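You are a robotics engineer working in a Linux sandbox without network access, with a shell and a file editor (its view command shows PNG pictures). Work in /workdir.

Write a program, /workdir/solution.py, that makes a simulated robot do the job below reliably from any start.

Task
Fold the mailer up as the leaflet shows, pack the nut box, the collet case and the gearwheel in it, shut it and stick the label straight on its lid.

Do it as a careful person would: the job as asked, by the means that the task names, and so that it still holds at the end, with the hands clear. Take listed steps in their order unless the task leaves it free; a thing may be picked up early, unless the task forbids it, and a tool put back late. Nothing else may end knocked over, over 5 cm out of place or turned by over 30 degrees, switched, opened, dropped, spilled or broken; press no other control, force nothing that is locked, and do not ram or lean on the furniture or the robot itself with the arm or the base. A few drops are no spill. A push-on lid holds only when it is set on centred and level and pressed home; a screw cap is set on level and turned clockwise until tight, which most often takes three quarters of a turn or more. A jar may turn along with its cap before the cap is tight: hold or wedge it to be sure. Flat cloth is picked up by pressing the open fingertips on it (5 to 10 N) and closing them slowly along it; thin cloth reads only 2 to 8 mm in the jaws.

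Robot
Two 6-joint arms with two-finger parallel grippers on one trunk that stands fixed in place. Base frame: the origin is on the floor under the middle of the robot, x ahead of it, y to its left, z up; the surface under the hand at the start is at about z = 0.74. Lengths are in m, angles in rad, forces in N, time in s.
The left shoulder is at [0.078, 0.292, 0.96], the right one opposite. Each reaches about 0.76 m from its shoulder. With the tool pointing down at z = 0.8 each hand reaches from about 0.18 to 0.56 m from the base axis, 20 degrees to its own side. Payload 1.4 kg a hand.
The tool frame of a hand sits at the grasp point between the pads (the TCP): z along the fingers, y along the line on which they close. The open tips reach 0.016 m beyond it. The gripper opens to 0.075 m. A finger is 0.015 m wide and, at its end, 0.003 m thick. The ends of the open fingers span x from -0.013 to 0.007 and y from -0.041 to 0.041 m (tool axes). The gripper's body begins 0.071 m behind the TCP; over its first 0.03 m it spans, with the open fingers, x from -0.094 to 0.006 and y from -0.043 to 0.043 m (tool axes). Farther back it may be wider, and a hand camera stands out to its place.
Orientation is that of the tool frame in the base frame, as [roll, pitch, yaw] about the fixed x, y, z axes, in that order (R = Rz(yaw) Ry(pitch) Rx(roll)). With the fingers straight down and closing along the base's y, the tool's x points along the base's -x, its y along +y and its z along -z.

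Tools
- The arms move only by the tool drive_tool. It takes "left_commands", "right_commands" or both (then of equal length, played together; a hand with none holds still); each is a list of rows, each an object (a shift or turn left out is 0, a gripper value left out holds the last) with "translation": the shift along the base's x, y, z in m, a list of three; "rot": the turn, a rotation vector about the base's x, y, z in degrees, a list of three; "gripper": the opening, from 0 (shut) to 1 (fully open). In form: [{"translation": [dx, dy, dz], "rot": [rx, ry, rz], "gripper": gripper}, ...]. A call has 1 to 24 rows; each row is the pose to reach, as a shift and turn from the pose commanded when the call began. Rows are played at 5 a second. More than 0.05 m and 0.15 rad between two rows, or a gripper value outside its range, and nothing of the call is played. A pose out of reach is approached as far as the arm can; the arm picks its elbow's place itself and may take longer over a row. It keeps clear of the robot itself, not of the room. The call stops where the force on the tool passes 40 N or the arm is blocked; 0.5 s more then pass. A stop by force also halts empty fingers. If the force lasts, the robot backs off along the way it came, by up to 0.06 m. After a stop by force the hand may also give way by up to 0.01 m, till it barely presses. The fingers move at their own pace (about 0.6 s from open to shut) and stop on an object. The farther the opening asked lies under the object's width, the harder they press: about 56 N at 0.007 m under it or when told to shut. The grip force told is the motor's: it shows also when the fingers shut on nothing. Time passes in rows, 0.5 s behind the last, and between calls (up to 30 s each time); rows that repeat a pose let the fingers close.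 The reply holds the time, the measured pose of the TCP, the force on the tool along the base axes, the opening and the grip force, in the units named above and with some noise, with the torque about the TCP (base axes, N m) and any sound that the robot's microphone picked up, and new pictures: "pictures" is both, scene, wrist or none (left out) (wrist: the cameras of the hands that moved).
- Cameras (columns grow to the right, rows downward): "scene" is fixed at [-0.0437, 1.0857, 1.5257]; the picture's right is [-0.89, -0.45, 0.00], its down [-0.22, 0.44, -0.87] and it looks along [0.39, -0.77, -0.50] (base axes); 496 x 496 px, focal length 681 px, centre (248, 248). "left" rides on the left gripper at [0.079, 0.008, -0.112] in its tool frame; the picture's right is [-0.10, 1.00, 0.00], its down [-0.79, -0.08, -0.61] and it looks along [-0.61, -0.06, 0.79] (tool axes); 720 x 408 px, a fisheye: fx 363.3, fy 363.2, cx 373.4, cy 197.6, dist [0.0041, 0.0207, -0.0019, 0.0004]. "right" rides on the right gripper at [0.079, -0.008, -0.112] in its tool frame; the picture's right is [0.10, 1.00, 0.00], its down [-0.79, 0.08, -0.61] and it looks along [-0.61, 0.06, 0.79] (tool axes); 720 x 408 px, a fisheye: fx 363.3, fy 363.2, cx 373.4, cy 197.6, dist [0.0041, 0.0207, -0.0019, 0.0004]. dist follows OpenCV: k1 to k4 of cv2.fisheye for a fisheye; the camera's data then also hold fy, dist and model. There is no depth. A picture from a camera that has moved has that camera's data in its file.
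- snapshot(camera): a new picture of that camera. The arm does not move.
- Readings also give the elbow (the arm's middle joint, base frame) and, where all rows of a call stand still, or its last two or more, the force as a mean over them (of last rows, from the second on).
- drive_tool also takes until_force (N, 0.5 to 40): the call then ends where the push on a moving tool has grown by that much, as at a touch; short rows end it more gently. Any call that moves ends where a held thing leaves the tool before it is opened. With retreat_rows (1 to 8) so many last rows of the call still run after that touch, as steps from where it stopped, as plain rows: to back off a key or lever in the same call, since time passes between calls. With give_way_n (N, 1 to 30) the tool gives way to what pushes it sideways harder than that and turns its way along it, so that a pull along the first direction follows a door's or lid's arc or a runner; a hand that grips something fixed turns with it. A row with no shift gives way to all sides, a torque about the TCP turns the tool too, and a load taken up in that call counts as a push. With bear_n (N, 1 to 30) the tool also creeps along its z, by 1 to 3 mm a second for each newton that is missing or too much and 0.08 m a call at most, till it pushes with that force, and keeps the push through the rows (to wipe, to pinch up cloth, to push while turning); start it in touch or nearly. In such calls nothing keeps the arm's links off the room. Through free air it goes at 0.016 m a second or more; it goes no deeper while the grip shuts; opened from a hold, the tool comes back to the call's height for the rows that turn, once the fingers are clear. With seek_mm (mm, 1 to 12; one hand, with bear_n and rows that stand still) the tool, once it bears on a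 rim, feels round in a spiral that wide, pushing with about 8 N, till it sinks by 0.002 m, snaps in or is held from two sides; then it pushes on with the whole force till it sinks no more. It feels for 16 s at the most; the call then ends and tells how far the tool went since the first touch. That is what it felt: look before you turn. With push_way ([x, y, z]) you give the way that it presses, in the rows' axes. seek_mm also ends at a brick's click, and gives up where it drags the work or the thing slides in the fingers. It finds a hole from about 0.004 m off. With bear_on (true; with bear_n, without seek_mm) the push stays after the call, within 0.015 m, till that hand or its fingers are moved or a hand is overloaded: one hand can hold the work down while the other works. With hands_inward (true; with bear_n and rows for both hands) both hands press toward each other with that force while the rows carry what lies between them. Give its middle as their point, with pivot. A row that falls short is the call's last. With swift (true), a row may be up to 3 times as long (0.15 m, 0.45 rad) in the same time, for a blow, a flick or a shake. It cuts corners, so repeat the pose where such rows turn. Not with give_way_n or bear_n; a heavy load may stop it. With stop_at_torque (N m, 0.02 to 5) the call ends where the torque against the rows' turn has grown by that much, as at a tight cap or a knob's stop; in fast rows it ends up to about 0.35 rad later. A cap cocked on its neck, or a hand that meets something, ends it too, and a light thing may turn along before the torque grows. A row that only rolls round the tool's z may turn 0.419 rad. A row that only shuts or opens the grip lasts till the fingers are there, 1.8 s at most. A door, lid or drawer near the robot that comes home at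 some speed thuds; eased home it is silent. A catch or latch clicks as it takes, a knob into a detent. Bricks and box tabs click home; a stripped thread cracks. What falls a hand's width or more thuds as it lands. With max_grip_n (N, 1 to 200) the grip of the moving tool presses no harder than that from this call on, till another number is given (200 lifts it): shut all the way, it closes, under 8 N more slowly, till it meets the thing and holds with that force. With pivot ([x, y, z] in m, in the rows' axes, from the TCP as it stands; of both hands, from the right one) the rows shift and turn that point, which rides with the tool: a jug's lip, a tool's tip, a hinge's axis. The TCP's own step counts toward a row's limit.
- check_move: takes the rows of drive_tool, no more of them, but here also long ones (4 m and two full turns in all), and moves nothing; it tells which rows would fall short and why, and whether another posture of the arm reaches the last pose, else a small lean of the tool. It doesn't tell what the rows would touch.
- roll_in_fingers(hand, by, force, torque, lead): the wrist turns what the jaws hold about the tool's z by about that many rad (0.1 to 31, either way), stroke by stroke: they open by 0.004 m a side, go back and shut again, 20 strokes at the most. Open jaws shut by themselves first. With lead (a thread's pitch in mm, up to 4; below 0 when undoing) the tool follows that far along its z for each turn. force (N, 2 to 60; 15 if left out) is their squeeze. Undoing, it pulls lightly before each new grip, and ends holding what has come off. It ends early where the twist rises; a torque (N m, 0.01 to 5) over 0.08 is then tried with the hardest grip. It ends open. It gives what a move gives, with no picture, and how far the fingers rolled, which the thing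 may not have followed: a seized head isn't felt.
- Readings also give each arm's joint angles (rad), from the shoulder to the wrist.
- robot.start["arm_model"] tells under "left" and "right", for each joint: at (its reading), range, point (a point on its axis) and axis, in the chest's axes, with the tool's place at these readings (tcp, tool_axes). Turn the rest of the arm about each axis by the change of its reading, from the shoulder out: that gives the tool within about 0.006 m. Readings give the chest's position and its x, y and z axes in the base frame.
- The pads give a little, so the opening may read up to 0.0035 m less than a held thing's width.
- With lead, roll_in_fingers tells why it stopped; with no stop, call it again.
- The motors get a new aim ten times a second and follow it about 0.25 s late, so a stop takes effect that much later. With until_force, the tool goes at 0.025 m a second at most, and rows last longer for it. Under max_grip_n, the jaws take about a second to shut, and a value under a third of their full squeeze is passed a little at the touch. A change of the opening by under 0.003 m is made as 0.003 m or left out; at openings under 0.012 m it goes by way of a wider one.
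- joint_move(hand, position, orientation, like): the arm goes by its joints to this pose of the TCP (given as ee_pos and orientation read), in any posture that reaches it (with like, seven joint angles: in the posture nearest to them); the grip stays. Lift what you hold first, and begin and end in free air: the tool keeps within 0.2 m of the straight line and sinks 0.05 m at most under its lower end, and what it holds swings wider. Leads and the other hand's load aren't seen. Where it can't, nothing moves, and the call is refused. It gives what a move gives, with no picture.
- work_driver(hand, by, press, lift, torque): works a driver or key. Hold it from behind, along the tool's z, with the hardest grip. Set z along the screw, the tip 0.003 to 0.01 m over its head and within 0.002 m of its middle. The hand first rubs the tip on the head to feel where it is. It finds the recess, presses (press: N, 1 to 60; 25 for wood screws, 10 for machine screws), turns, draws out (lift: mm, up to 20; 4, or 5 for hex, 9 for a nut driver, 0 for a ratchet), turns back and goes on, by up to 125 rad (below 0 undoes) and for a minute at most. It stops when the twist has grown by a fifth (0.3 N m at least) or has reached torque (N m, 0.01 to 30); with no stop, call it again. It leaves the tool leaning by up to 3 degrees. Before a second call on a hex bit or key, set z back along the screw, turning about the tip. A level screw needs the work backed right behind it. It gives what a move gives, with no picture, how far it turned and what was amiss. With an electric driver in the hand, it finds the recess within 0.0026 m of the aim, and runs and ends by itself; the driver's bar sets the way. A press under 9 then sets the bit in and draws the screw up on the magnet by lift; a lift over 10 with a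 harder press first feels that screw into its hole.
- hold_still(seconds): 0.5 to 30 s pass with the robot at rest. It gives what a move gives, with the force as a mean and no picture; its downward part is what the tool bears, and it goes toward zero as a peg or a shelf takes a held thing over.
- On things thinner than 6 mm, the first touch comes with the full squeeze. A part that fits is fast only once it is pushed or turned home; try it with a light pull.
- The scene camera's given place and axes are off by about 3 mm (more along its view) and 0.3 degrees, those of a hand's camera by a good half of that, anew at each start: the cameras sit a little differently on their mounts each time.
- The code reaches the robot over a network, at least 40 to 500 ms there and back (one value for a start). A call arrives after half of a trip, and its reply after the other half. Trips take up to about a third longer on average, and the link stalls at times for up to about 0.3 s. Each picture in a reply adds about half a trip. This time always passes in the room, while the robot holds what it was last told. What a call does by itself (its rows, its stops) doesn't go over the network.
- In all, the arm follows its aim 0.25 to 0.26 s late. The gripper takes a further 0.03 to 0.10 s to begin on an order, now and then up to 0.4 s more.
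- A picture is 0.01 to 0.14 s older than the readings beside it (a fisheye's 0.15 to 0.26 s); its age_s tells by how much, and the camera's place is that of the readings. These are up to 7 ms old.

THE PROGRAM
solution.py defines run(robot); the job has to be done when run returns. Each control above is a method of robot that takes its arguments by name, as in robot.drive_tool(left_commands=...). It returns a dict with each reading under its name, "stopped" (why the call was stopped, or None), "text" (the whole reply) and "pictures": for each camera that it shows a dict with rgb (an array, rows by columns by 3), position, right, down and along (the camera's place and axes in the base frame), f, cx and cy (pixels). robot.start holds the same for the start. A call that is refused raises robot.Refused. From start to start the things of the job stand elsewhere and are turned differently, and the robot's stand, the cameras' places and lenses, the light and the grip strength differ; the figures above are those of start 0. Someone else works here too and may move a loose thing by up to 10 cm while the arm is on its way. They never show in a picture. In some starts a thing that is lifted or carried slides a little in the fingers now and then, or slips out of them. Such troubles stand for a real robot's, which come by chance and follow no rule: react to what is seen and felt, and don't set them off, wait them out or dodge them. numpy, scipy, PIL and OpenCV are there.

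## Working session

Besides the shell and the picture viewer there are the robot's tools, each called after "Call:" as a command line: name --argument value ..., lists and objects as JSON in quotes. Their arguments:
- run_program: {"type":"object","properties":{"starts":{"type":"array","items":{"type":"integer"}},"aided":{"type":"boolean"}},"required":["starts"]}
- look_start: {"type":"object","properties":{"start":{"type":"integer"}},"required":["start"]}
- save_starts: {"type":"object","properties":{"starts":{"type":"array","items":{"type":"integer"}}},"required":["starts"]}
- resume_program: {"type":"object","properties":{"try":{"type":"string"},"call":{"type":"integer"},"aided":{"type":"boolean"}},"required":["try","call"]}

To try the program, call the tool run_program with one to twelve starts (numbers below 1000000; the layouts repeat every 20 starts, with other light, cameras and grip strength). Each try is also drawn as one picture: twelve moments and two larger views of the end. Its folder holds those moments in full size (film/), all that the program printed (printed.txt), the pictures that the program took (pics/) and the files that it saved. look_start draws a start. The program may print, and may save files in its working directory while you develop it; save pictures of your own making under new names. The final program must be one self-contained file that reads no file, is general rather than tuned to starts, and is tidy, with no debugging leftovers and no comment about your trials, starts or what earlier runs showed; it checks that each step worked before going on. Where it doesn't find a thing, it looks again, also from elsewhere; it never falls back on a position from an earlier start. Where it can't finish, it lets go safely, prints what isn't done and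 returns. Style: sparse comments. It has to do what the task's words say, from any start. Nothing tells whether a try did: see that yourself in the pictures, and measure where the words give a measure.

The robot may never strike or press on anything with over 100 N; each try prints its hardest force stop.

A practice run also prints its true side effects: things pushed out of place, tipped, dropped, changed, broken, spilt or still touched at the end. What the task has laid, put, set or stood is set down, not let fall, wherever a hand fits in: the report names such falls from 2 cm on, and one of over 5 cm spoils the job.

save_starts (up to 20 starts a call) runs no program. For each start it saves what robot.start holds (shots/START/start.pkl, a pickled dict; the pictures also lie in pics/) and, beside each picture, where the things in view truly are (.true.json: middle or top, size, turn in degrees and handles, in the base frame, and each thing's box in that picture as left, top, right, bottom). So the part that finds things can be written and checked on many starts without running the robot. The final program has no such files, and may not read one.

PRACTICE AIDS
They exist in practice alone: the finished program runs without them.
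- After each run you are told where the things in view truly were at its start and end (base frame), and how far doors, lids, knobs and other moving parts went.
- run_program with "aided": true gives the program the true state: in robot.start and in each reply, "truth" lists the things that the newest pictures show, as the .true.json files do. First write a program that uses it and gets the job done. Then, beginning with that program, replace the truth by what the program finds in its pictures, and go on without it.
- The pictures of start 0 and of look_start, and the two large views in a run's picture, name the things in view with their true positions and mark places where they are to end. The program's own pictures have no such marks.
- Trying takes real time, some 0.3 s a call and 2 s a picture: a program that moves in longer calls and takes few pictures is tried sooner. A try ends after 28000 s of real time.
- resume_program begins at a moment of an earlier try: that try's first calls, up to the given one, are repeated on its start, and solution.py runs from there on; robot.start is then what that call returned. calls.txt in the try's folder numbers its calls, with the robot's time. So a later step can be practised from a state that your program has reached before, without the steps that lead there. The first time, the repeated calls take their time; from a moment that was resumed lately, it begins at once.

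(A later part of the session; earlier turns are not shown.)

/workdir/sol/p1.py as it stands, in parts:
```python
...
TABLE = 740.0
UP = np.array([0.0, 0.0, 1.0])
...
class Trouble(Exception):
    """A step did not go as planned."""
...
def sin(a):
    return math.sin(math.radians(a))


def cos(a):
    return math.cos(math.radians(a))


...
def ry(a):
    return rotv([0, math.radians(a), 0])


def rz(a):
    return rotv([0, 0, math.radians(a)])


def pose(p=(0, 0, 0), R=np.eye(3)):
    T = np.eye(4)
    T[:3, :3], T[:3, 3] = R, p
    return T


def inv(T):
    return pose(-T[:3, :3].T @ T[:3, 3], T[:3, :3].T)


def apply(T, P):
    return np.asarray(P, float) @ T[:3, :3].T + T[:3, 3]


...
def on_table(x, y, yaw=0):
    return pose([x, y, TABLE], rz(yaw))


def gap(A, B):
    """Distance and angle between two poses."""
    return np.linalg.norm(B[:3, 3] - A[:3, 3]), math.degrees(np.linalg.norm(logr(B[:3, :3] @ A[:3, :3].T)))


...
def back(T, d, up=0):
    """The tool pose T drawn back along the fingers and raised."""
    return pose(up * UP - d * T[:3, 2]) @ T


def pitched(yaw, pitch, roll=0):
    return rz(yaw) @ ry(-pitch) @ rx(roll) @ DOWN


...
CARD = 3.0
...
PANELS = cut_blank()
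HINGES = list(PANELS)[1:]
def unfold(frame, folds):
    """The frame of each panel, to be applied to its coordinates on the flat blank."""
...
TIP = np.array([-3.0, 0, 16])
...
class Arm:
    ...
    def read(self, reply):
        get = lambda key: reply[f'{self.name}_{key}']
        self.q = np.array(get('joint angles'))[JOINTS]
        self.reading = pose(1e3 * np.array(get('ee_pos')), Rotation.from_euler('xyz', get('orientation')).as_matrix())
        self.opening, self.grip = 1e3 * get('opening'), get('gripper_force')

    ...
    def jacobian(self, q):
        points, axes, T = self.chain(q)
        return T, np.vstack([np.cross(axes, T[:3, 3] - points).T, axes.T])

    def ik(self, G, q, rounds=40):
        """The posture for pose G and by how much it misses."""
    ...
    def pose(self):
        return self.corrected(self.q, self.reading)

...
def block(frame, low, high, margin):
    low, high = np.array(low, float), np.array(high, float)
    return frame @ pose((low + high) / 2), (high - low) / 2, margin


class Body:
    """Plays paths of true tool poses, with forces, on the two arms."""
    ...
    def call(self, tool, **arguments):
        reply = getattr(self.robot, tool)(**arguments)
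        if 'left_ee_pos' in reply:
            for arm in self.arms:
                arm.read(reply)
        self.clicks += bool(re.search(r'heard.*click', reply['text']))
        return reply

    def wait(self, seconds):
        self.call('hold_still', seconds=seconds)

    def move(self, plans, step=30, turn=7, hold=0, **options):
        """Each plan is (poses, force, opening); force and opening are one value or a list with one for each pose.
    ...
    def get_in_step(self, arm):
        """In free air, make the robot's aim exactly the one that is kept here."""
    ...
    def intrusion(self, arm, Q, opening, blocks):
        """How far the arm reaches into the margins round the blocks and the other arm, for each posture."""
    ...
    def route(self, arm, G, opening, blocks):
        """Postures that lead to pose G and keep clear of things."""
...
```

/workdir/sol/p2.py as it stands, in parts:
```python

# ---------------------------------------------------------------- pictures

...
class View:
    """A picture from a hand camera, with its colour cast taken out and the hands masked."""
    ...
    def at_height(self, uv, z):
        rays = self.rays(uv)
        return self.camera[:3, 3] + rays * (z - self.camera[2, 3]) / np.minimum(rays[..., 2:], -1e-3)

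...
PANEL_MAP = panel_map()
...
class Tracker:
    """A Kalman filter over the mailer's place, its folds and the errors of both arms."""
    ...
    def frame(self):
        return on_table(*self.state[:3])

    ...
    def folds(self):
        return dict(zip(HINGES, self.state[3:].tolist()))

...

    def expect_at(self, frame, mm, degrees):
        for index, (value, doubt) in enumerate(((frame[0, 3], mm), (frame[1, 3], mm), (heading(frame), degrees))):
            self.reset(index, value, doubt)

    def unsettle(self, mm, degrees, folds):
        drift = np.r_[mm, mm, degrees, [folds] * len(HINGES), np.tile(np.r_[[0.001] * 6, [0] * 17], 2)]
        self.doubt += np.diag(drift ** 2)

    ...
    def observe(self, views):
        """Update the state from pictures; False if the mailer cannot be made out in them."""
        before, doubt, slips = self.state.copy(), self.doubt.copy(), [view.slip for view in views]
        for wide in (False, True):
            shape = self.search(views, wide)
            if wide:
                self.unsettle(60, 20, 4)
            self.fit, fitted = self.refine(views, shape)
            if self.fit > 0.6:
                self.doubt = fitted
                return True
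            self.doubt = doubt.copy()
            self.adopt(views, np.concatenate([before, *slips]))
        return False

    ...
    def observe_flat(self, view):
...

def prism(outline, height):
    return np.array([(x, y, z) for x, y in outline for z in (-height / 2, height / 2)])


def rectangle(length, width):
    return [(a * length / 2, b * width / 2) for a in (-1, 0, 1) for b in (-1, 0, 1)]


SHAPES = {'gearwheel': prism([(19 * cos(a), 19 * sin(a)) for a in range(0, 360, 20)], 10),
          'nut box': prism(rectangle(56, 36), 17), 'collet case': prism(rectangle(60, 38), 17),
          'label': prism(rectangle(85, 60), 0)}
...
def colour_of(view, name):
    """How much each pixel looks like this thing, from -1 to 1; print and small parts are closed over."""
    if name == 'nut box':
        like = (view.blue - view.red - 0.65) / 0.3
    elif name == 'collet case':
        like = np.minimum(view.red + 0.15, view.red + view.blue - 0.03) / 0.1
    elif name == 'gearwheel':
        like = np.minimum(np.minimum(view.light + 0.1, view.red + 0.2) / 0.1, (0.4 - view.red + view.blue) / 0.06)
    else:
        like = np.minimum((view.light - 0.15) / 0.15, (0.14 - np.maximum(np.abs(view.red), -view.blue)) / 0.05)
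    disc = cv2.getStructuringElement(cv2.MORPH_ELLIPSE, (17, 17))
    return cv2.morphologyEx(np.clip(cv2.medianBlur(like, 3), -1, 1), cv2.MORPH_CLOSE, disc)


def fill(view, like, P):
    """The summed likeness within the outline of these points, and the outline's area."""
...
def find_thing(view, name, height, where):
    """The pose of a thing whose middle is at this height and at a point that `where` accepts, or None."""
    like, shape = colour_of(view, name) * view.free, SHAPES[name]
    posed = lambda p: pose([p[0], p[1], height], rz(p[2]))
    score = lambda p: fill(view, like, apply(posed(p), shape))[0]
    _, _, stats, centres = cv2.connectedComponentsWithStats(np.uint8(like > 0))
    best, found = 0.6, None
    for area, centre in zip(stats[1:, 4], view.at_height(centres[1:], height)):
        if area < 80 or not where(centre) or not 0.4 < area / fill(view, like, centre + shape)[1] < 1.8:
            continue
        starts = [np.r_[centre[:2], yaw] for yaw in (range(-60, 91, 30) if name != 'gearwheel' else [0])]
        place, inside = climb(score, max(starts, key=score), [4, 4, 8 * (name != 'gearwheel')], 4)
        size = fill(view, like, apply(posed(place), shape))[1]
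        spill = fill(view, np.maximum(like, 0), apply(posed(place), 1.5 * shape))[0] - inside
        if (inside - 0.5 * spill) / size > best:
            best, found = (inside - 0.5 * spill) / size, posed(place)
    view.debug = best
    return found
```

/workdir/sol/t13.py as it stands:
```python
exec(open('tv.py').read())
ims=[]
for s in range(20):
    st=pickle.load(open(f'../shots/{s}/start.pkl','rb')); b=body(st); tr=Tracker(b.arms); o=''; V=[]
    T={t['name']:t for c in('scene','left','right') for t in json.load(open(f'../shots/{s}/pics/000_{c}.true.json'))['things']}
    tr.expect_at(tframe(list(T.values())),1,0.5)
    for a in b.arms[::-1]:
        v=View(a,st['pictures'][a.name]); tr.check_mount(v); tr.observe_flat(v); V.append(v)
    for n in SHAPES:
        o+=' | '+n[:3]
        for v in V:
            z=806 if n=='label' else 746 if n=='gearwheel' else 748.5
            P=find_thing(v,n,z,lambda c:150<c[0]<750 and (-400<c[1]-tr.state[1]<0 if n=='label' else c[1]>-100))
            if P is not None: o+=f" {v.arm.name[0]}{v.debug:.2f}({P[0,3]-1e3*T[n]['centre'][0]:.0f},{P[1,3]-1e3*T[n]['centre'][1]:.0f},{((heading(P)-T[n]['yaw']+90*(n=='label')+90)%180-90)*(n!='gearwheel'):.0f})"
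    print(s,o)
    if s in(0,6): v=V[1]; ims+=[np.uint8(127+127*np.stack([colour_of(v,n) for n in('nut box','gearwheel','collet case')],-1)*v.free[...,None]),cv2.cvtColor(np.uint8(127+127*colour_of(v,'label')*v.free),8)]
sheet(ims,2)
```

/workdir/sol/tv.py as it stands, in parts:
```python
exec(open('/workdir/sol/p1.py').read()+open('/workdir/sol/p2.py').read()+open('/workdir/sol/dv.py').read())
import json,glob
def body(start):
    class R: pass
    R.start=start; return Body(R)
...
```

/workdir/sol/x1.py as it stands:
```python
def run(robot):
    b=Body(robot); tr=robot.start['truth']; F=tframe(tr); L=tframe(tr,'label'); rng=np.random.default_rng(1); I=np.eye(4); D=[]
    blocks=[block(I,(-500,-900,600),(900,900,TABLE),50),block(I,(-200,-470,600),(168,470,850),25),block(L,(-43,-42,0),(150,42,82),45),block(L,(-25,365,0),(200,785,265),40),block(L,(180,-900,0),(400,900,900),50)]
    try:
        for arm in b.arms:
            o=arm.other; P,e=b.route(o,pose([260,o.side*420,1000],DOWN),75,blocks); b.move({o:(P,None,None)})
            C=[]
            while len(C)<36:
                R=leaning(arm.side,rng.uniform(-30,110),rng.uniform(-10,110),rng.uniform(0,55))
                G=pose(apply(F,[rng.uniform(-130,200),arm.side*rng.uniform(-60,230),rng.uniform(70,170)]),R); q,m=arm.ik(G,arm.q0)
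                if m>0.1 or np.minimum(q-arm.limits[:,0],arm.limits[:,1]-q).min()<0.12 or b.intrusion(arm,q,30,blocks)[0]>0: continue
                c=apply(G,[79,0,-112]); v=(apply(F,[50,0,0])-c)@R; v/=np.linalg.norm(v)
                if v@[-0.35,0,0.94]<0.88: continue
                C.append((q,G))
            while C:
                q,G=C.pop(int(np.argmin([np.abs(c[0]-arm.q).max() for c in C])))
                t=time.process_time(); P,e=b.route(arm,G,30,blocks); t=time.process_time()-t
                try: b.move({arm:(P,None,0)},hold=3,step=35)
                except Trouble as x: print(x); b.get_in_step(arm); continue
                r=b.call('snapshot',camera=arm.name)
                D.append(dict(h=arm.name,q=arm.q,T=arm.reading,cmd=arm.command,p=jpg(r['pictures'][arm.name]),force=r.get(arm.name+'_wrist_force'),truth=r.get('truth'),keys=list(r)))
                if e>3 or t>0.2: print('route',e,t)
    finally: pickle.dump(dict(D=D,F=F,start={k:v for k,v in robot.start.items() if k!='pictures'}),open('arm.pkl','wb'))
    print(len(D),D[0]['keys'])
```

View /workdir/v/a.png

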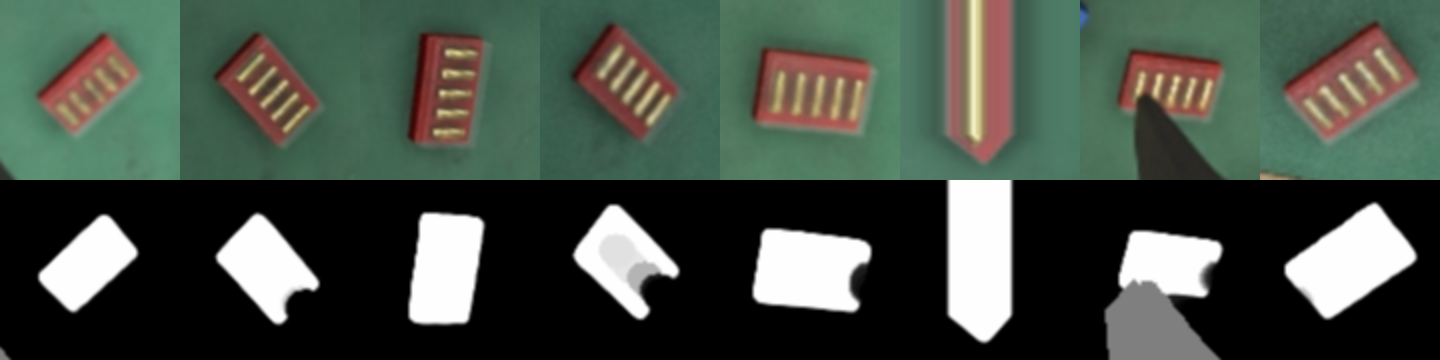

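```bash
cd /workdir/sol; python3 - <<'E'
s=open('p2.py').read()
s=s.replace("for z in (-height / 2, height / 2)])","for z in (0, height)])")
s=s.replace("prism(rectangle(60, 38), 17)","prism(rectangle(59, 37), 10)")
s=s.replace("        like = np.minimum(view.red + 0.15, view.red + view.blue - 0.03) / 0.1\n","        like = np.minimum(view.red + 0.15, cv2.dilate(view.red + view.blue, np.ones((11, 11))) - 0.15) / 0.1\n")
s=s.replace("whose middle is at this height and at a point","that lies at this height and at a point")
s=s.replace("view.at_height(centres[1:], height)","view.at_height(centres[1:], height + shape[1, 2] / 2)").replace("fill(view, like, centre + shape)[1]","fill(view, like, apply(posed(centre), shape))[1]")
s=s.replace("posed = lambda p: pose([p[0], p[1], height], rz(p[2]))","posed = lambda p: pose([p[0], p[1], height], rz(p[2]))")
open('p2.py','w').write(s)
E
sed -i "s/z=806 if n=='label' else 746 if n=='gearwheel' else 748.5/z=806 if n=='label' else 740/" t13.py; python3 t13.py | cut -d'|' -f1,2,4 | cut -c1-120
```

```text
0  | gea r0.70(2,8,-0) l0.92(1,2,-0) | col r0.92(-2,0,0) l0.97(-3,1,-1) 
1  | gea r0.87(-0,5,-0) l0.87(2,1,-0) | col l0.97(0,1,-2) 
2  | gea r0.75(2,3,0) l0.92(0,1,0) | col l0.99(1,-0,0) 
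3  | gea l0.92(-6,-1,0) | col l0.99(-6,-2,1) 
4  | gea r0.94(-0,2,-0) l0.94(-2,-1,-0) | col r0.85(-2,-0,-2) l0.94(-6,-4,2) 
5  | gea l0.96(-1,3,-0) | col l0.97(-3,2,-1) 
6  | gea l0.91(3,4,0) | col l0.97(1,1,-0) 
7  | gea r0.88(0,5,-0) | col r0.89(-1,1,1) l0.99(-2,1,0) 
8  | gea l0.94(-4,-0,0) | col l0.96(-7,-1,0) 
9  | gea r0.88(1,5,-0) l0.77(3,0,-0) | col r0.97(-1,3,2) l0.97(0,1,1) 
10  | gea r0.73(0,9,0) l0.96(0,2,0) | col r0.96(-3,-0,0) l0.97(-2,2,0) 
11  | gea r0.89(3,4,0) l0.96(3,1,0) | col r0.94(2,1,2) l0.99(4,-0,0) 
12  | gea r0.64(2,6,-0) l0.96(1,3,-0) | col r0.98(-0,1,-0) 
13  | gea l0.85(7,4,0) | col r0.78(1,0,1) l0.98(3,1,0) 
14  | gea l0.87(-0,2,0) | col r0.98(-2,2,2) l0.93(-2,-0,-1) 
15  | gea r0.77(1,14,0) l0.89(-3,1,0) | col r0.96(0,1,1) l0.67(-1,-1,0) 
16  | gea l0.82(-4,3,0) | col r0.89(-1,1,0) l0.98(-4,0,2) 
17  | gea r0.77(-1,7,-0) l0.95(1,2,-0) | col r0.62(-1,0,1) 
18  | gea l0.85(5,-2,-0) | col r0.79(-2,-1,2) l0.85(2,1,1) 
19  | gea r0.75(-2,10,-0) l0.94(2,3,-0) | col r0.97(-3,0,3) l0.97(-1,1,1) 
```

```bash
cd /workdir/sol; python3 - <<'E'
s=open('p2.py').read()
s=s.replace("""def prism(outline, height):
    return np.array([(x, y, z) for x, y in outline for z in (0, height)])""","""def prism(outline, *heights):
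    return np.array([(x, y, z) for x, y in outline for z in heights])""")
s=s.replace("range(0, 360, 20)], 10)","range(0, 360, 20)], 8, 12)").replace("rectangle(56, 36), 17)","rectangle(56, 36), 0, 17)").replace("rectangle(59, 37), 10)","rectangle(59, 37), 0, 10)")
s=s.replace("height + shape[1, 2] / 2","height + shape[:, 2].mean()").replace("    view.debug = best\n","")
open('p2.py','w').write(s)
E
cat > p3.py <<'E'


# ---------------------------------------------------------------- hands at the bench

ZERO = np.zeros(3)
RAIL = np.array([4, 0, -65.0])
CAMERA = np.array([79, 0, -112.0])
SHUT_FINGERS = np.array([(x, y, z) for z in range(16, -45, -2)
                         for x in np.linspace(np.interp(z, [-44, -20, 0, 16], [-75, -42, -22, -9]), 4, 7)
                         for y in np.interp(z, [-44, -20, 0, 16], [17, 10, 6, 3]) * np.array([1, -1])])
LABEL_HEIGHT = 66
# The bench as it lies round the dispenser: front edge, foot of the leaflet, and the blocks to keep clear of.
BENCH_EDGE, LEAFLET = -320, np.array([-25, 365, 0])
FIXTURES = [(pose(), (-43, -30, 60), (45, 30, 68)), (pose(), (-12, -40, 0), (60, 40, 66)),
            (pose(), (60, -42, 0), (148, 42, 82)), (pose(), (180, -900, 0), (400, 900, 900)),
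            (pose(), (-400, -900, 0), (180, -270, 110)), (pose(LEAFLET, ry(27)), (0, 0, 0), (150, 420, 298))]
# Where the fingertips stand for a look at the mailer: x, y, z, inward yaw and pitch.
STANDS = [(-50, 130, 170, 0, 10), (-20, 170, 170, 65, 20), (-30, 60, 250, 0, 0), (-90, 150, 130, 35, 15)]


class Edge:
    """Poses that put a finger on the free edge of a panel, which leaves its hinge toward an azimuth."""

    def __init__(self, hands, arm, hinge, azimuth, length, pitch):
        self.hands, self.arm, self.hinge, self.axes = hands, arm, np.r_[hinge, 0], rz(azimuth)
        self.length, self.turn = length, pitched(90 if azimuth < 0 else -90, pitch)
        self.offset = np.zeros(3)

    def way(self, angle):
        return self.axes @ [cos(angle), 0, sin(angle)]

    def at(self, angle, lean, opening, depth=0, out=0, up=0, inset=0):
        """Open jaws touch with the pad of the outer finger, shut ones with their back."""
        R = self.axes @ ry(lean) @ self.turn
        y = np.sign(self.way(0) @ R[:, 1]) * (opening / 2 if opening else -3 - 0.19 * depth)
        point = self.hinge + (self.length - inset) * self.way(angle) + out * self.way(0) + up * UP + self.offset
        return self.hands.place(self.arm, point, R, [4 - depth / 3, y, 16 - depth])

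    def settle(self, way):
        """Take the place where the finger has come to rest as the true one along this way."""
        self.offset -= way * np.clip(way @ self.hands.lag(self.arm), -7, 7)

    def force(self, angle, push, lift=0):
        """A push toward the hinge, aimed at the holding hand so that the blank does not turn."""
        force = lift * self.way(angle + 90) - push * self.way(angle)
        ahead, aside, _ = (self.hands.held - self.hinge - self.length * self.way(angle)) @ self.axes
        return force + self.axes[:, 1] * (self.way(0) @ force) * aside / ahead


class Hands:
    """Looking, moving and the basic handling of card. Points and forces are in the mailer's frame."""

    def __init__(self, robot):
        self.body = Body(robot)
        self.left, self.right = self.arms = self.body.arms
        self.eye = Tracker(self.arms)
        self.frame, self.folds = on_table(400, 0), self.eye.folds
        self.bench, self.loose, self.latched = None, {}, []
        self.holder = self.held = self.hold_pose = None

    def place(self, arm, point, R, contact=TIP):
        arm.contact = np.array(contact, float)
        return self.frame @ pose(point - R @ arm.contact, R)

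    def tip_at(self, arm, x, y, z, yaw, pitch, roll=0):
        """The lowest corner of the fingertips is at height z."""
        R = pitched(yaw, pitch, roll)
        return self.place(arm, [x, y, z + 9 * abs(R[2, 0]) + 2 * abs(R[2, 1])], R)

    def shifted(self, T, *shift):
        return pose(self.frame[:3, :3] @ shift) @ T

    def lag(self, arm):
        return arm.lag() @ self.frame[:3, :3]

    def plan(self, arm, path=None, force=None, opening=None):
        path = [arm.goal] if path is None else path if isinstance(path, list) else [path]
        return path, force if force is None else np.array(force, float) @ self.frame[:3, :3].T, opening

    def go(self, arm, path=None, force=None, opening=None, **options):
        self.body.move({arm: self.plan(arm, path, force, opening)}, **options)

    def blocks(self, margin=15, without=()):
        found = [block(pose(), (-200, -470, 0), (165, 470, 848), margin / 2),
                 block(pose(), (-200, -200, 0), (130, 200, 1500), margin)]
        if 'table' not in without:
            found.append(block(pose(), (0, -900, 0), (1000, 900, TABLE), margin + 5))
        if self.bench is not None:
            found += [block(self.bench @ T, low, high, margin + 5) for T, low, high in FIXTURES]
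        found += [block(T, SHAPES[name].min(0) * [1, 1, 0], SHAPES[name].max(0) * [1, 1, 0] + 17 * UP, margin)
                  for name, T in self.loose.items() if name not in without]
        if 'mailer' not in without:
            found += [block(T, [*PANELS[name][3].min(0), 0], [*PANELS[name][3].max(0), CARD], margin)
                      for name, T in unfold(self.frame, self.folds).items()]
        return found

    def tightness(self, arm, poses, opening, blocks):
        """Positive where the arm lacks reach or room at one of these poses."""
        Q, miss = map(np.array, zip(*map(arm.posture, poses)))
        slack = min((Q - arm.limits[:, 0]).min(), (arm.limits[:, 1] - Q).min(), Q[:, 2].min() - 0.4)
        return max(self.body.intrusion(arm, Q, opening, blocks).max(), 100 * (0.1 - slack) + miss.max())

    def first_free(self, arm, poses, opening, blocks):
        return next((G for G in poses if self.tightness(arm, [G], opening, blocks) <= 0), None)

    def travel(self, arm, G, opening=0, hold=1, **options):
        """Go through free air; with no opening given, the grip stays."""
        self.body.get_in_step(arm)
        path, excess = self.body.route(arm, G, max(opening or 0, arm.opening), self.blocks())
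        if excess > 16:
            raise Trouble(f'the {arm.name} hand has no free way')
        self.go(arm, path, [ZERO], opening, hold=hold, **options)

    def stand_by(self, arm):
        spots = (pose([x, self.frame[1, 3] + arm.side * y, 990], pitched(-arm.side * 15, 0))
                 for y in (270, 220, 330, 170) for x in (300, 260, 340))
        G = self.first_free(arm, spots, 0, self.blocks(25))
        if G is not None and gap(G, arm.goal)[0] > 30:
            self.travel(arm, G, hold=0)

    def snap(self, arm):
        return View(arm, self.body.call('snapshot', camera=arm.name)['pictures'][arm.name])

    def see(self, view, flat=False):
        """Take in one picture of the mailer."""
        before = [arm.pose() for arm in self.arms]
        for hinge in self.latched:
            self.eye.expect(hinge, 90, 0.7)
        seen = self.eye.observe_flat(view) if flat else self.eye.observe([view])
        for arm, T in zip(self.arms, before):
            arm.goal = arm.pose() @ inv(T) @ arm.goal
        self.frame, self.folds = self.eye.frame, self.eye.folds
        return seen

    def expect(self, **folds):
        """Each hinge is given its likely angle after the next action, and the doubt about that."""
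        for name, (angle, doubt) in folds.items():
            self.eye.expect(name.replace('_', ' '), angle, doubt)

    def look(self, arm, *hinges, first=0):
        """Look at the mailer, and again from elsewhere while it or one of these hinges stays in doubt."""
        self.eye.unsettle(*((2, 1, 1.5) if self.holder else (5, 2.5, 1.5)))
        self.folds, seen = self.eye.folds, False
        for x, y, z, yaw, pitch in [STANDS[first]] + STANDS[:first] + STANDS[first + 1:]:
            tries = (self.tip_at(arm, x + dx, arm.side * y, z + dz, -arm.side * yaw, pitch)
                     for dx, dz in ((0, 0), (-30, 20), (30, 20), (0, 50)))
            G = self.first_free(arm, tries, 0, self.blocks())
            if G is None:
                continue
            self.travel(arm, G, hold=2)
            seen |= self.see(self.snap(arm))
            if seen and all(self.eye.doubt_of(hinge) < 3.5 for hinge in hinges):
                return
        if not seen:
            raise Trouble('the mailer cannot be made out')

    def look_at(self, arm, point, distance, nth=0):
        """A picture with this point of the room well clear of the fingers, or None if no pose allows it."""
        offset = CAMERA + distance * np.array([-sin(19), 0, cos(19)])
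        turns = [(0, 5), (45, 5), (0, 25), (90, 5), (0, -12), (45, 25), (45, -12), (-35, 10), (0, 40)]
        G = self.first_free(arm, (pose(point - R @ offset, R) for R in (pitched(-arm.side * yaw, pitch)
                                  for yaw, pitch in turns[nth:] + turns[:nth])), 0, self.blocks())
        if G is not None:
            self.travel(arm, G, hold=2)
            return self.snap(arm)

    def take_hold(self, arm, point):
        self.holder, self.held, self.hold_pose = arm, np.r_[point, 0], arm.goal

    def holds_at(self, arm, G):
        return self.holder is arm and gap(self.hold_pose, G)[0] < 9

    def release(self):
        arm, self.holder = self.holder, None
        if arm:
            arm.torque = ZERO
            self.go(arm, force=ZERO, hold=2)
            if arm.opening > 1.2:
                self.go(arm, opening=32, hold=3)
            self.go(arm, back(arm.goal, 45, 35))

    def back_off(self):
        """Let go of whatever is held and draw both hands into free air."""
        self.holder = None
        for arm in self.arms:
            arm.torque = ZERO
            for way in ((45, 30), (0, 60), (30, 0), (0, 40)):
                if self.body.intrusion(arm, arm.ik(arm.goal, arm.q)[0], arm.opening, self.blocks(10))[0] <= 0:
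                    break
                try:
                    self.go(arm, None, [ZERO], arm.opening + 14 if arm.opening > 1.2 else None, hold=3)
                    self.go(arm, back(arm.goal, *way), step=12)
                except Trouble:
                    continue

    def press(self, arm, x, y, yaw, pitch, force=22):
        """Hold the mailer down with the shut fingertips."""
        G = lambda z: self.tip_at(arm, x, y, z, yaw, pitch)
        if self.holds_at(arm, G(3)):
            return
        self.release()
        self.travel(arm, back(G(32), 20), hold=0, max_grip_n=30)
        self.go(arm, G(10), hold=1)
        T, J = arm.jacobian(arm.q)
        lever = np.abs(J[2, 3:] + np.cross(J[3:, 3:].T, T[:3, :3] @ TIP)[:, 2]).max()
        self.go(arm, G(3), -4 * UP, step=1.5)
        self.go(arm, G(3), -min(force, 4000 / lever) * UP, hold=5)
        self.take_hold(arm, (x, y))

    def pinch(self, arm, force):
        self.go(arm, opening=0, hold=5, max_grip_n=force)
        if arm.opening < 1.2:
            raise Trouble(f'the {arm.name} hand has missed the card')

    def touch(self, arm, panel, x, y, R, folds, gap=0):
        """The shut fingers against a panel's outer face with their tip over (x, y); also the way they push."""
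        T = unfold(pose(), {**self.folds, **folds})[panel]
        tip = apply(T, [x, y, 0])
        P = apply(inv(T), tip + (SHUT_FINGERS - TIP) @ R.T)
        cell = np.clip(P[:, :2] + 300.5, 0, 599).astype(int)
        deepest = P[PANEL_MAP[cell[:, 0], cell[:, 1]] == list(PANELS).index(panel), 2].max()
        return self.place(arm, tip - T[:3, 2] * (deepest + gap), R), T[:3, 2]

    def follow(self, arm, path, angles, push, most, extra=lambda a: 0, size=3, gain=0.15, within=6, tries=3):
        """Push along an arc, a piece at a time and harder where the hand trails. path gives pose and direction."""
        for i in range(0, len(angles), size):
            piece = angles[i:i + size]
            for _ in range(tries):
                poses, ways = zip(*map(path, piece))
                self.go(arm, list(poses), [push * way + extra(a) for a, way in zip(piece, ways)], hold=1)
                lag, piece = self.lag(arm) @ ways[-1], piece[-1:]
                push = np.clip(push + gain * max(lag, -8), 0.5, most)
                if lag < within:
                    break
            if lag > 25:
                raise Trouble('a panel does not give way')

    def overfold(self, arm, path, angles):
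        """Bend a wall far enough for its crease to stay."""
        self.follow(arm, path, angles, 4, 12, size=len(angles), gain=0.7, within=1, tries=5)
        self.body.wait(8)

    def pry(self, arm, hinge, azimuth, length, pitch, top):
        """Lift a flat panel a little, by the friction of one pad on its edge."""
        edge, down = Edge(self, arm, hinge, azimuth, length, pitch), -4 * UP
        G = lambda angle, out=0, up=0: edge.at(angle, 12, 40, 0, out, up)
        self.travel(arm, G(0, 9, 35), 40, hold=0, max_grip_n=40)
        self.go(arm, G(0, 6, 6), hold=1)
        self.go(arm, G(0, 6), down, hold=1, step=1)
        edge.settle(UP)
        self.go(arm, [G(0, 4), G(0, 1)], edge.force(0, 7) + down, hold=3, step=1.5)
        edge.settle(edge.way(0))
        angles = [0, 1, 3, 6, *range(10, top + 1, 5)]
        self.go(arm, [G(a) for a in angles], [edge.force(a, 7, 1 + a / 40) for a in angles], hold=1)
        self.body.wait(2)
        self.go(arm, G(top), ZERO, hold=1)
        self.go(arm, [G(top * (1 - k / 8), 2 + 3 * k) for k in range(5)] + [G(top / 2, 20, 35)])

    def swing(self, arm, hinge, length, start, top, lean, push, deep, seconds):
        """Take a side panel by its free edge with the shut fingers and push it round."""
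        edge, flat = Edge(self, arm, hinge, arm.side * 90, length, 21), start < 6
        depth = min(length * sin(start) + 1.5, deep)
        down, out, inward = -3 * UP * (depth < deep), 5 if flat else 10, 5 if flat else 3.5

        def G(angle, out=0, up=0):
            over = angle > 103 - lean(angle)
            return edge.at(angle, lean(angle), 0, 0 if over else depth, out, up, depth if over else 0)

        self.travel(arm, G(start, out + 6, 35), hold=0, max_grip_n=20)
        self.go(arm, G(start, out, 5), hold=1)
        if depth < deep:
            self.go(arm, G(start, out), down, hold=1, step=1)
            edge.settle(UP)
        self.go(arm, [G(start, out - 1), G(start, 2)], edge.force(0, inward) + 0.6 * down, hold=2, step=1.5)
        if flat:
            edge.settle(edge.way(0))
        angles = [start, start + 2, start + 5, *np.arange(start + 10, top - 2, 5), top]
        self.follow(arm, lambda a: (G(a), edge.way(a + 90)), angles, push, 7, size=4,
                    extra=lambda a: edge.force(a, np.interp(a, [min(start, 44), 45, 65], [inward, 2, 0])))
        self.body.wait(seconds)
        rest = 0.62 * top - 14
        self.go(arm, [G(a) for a in np.linspace(top, rest, 6)] + [G(rest, 10, 3), G(rest, 20, 50)], [ZERO])

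    def fold_in(self, arm, path, start, top, push, most, come, leave):
        """Push a flap of the lid round by its face, far enough to stay at a right angle."""
        G = path(start, 13)[0]
        self.travel(arm, self.shifted(G, *come), hold=0, max_grip_n=20)
        self.go(arm, G, hold=1)
        self.follow(arm, path, [start, *np.arange(start + 5, top - 5, 10), top], push, most)
        self.body.wait(5)
        self.go(arm, [path(a)[0] for a in (150, 130, 110, 95, 80)] + [path(75, 8)[0]], [ZERO], step=20)
        self.go(arm, self.shifted(arm.goal, *leave))
E
python3 - <<'E'
s=open('/workdir/sol/p2.py').read()
s=s.replace("""    def expect_at(self""","""    def doubt_of(self, hinge):
        return np.diag(self.doubt)[3 + HINGES.index(hinge)] ** 0.5

    def expect_at(self""")
open('/workdir/sol/p2.py','w').write(s)
E
```

```text
(no output)
```

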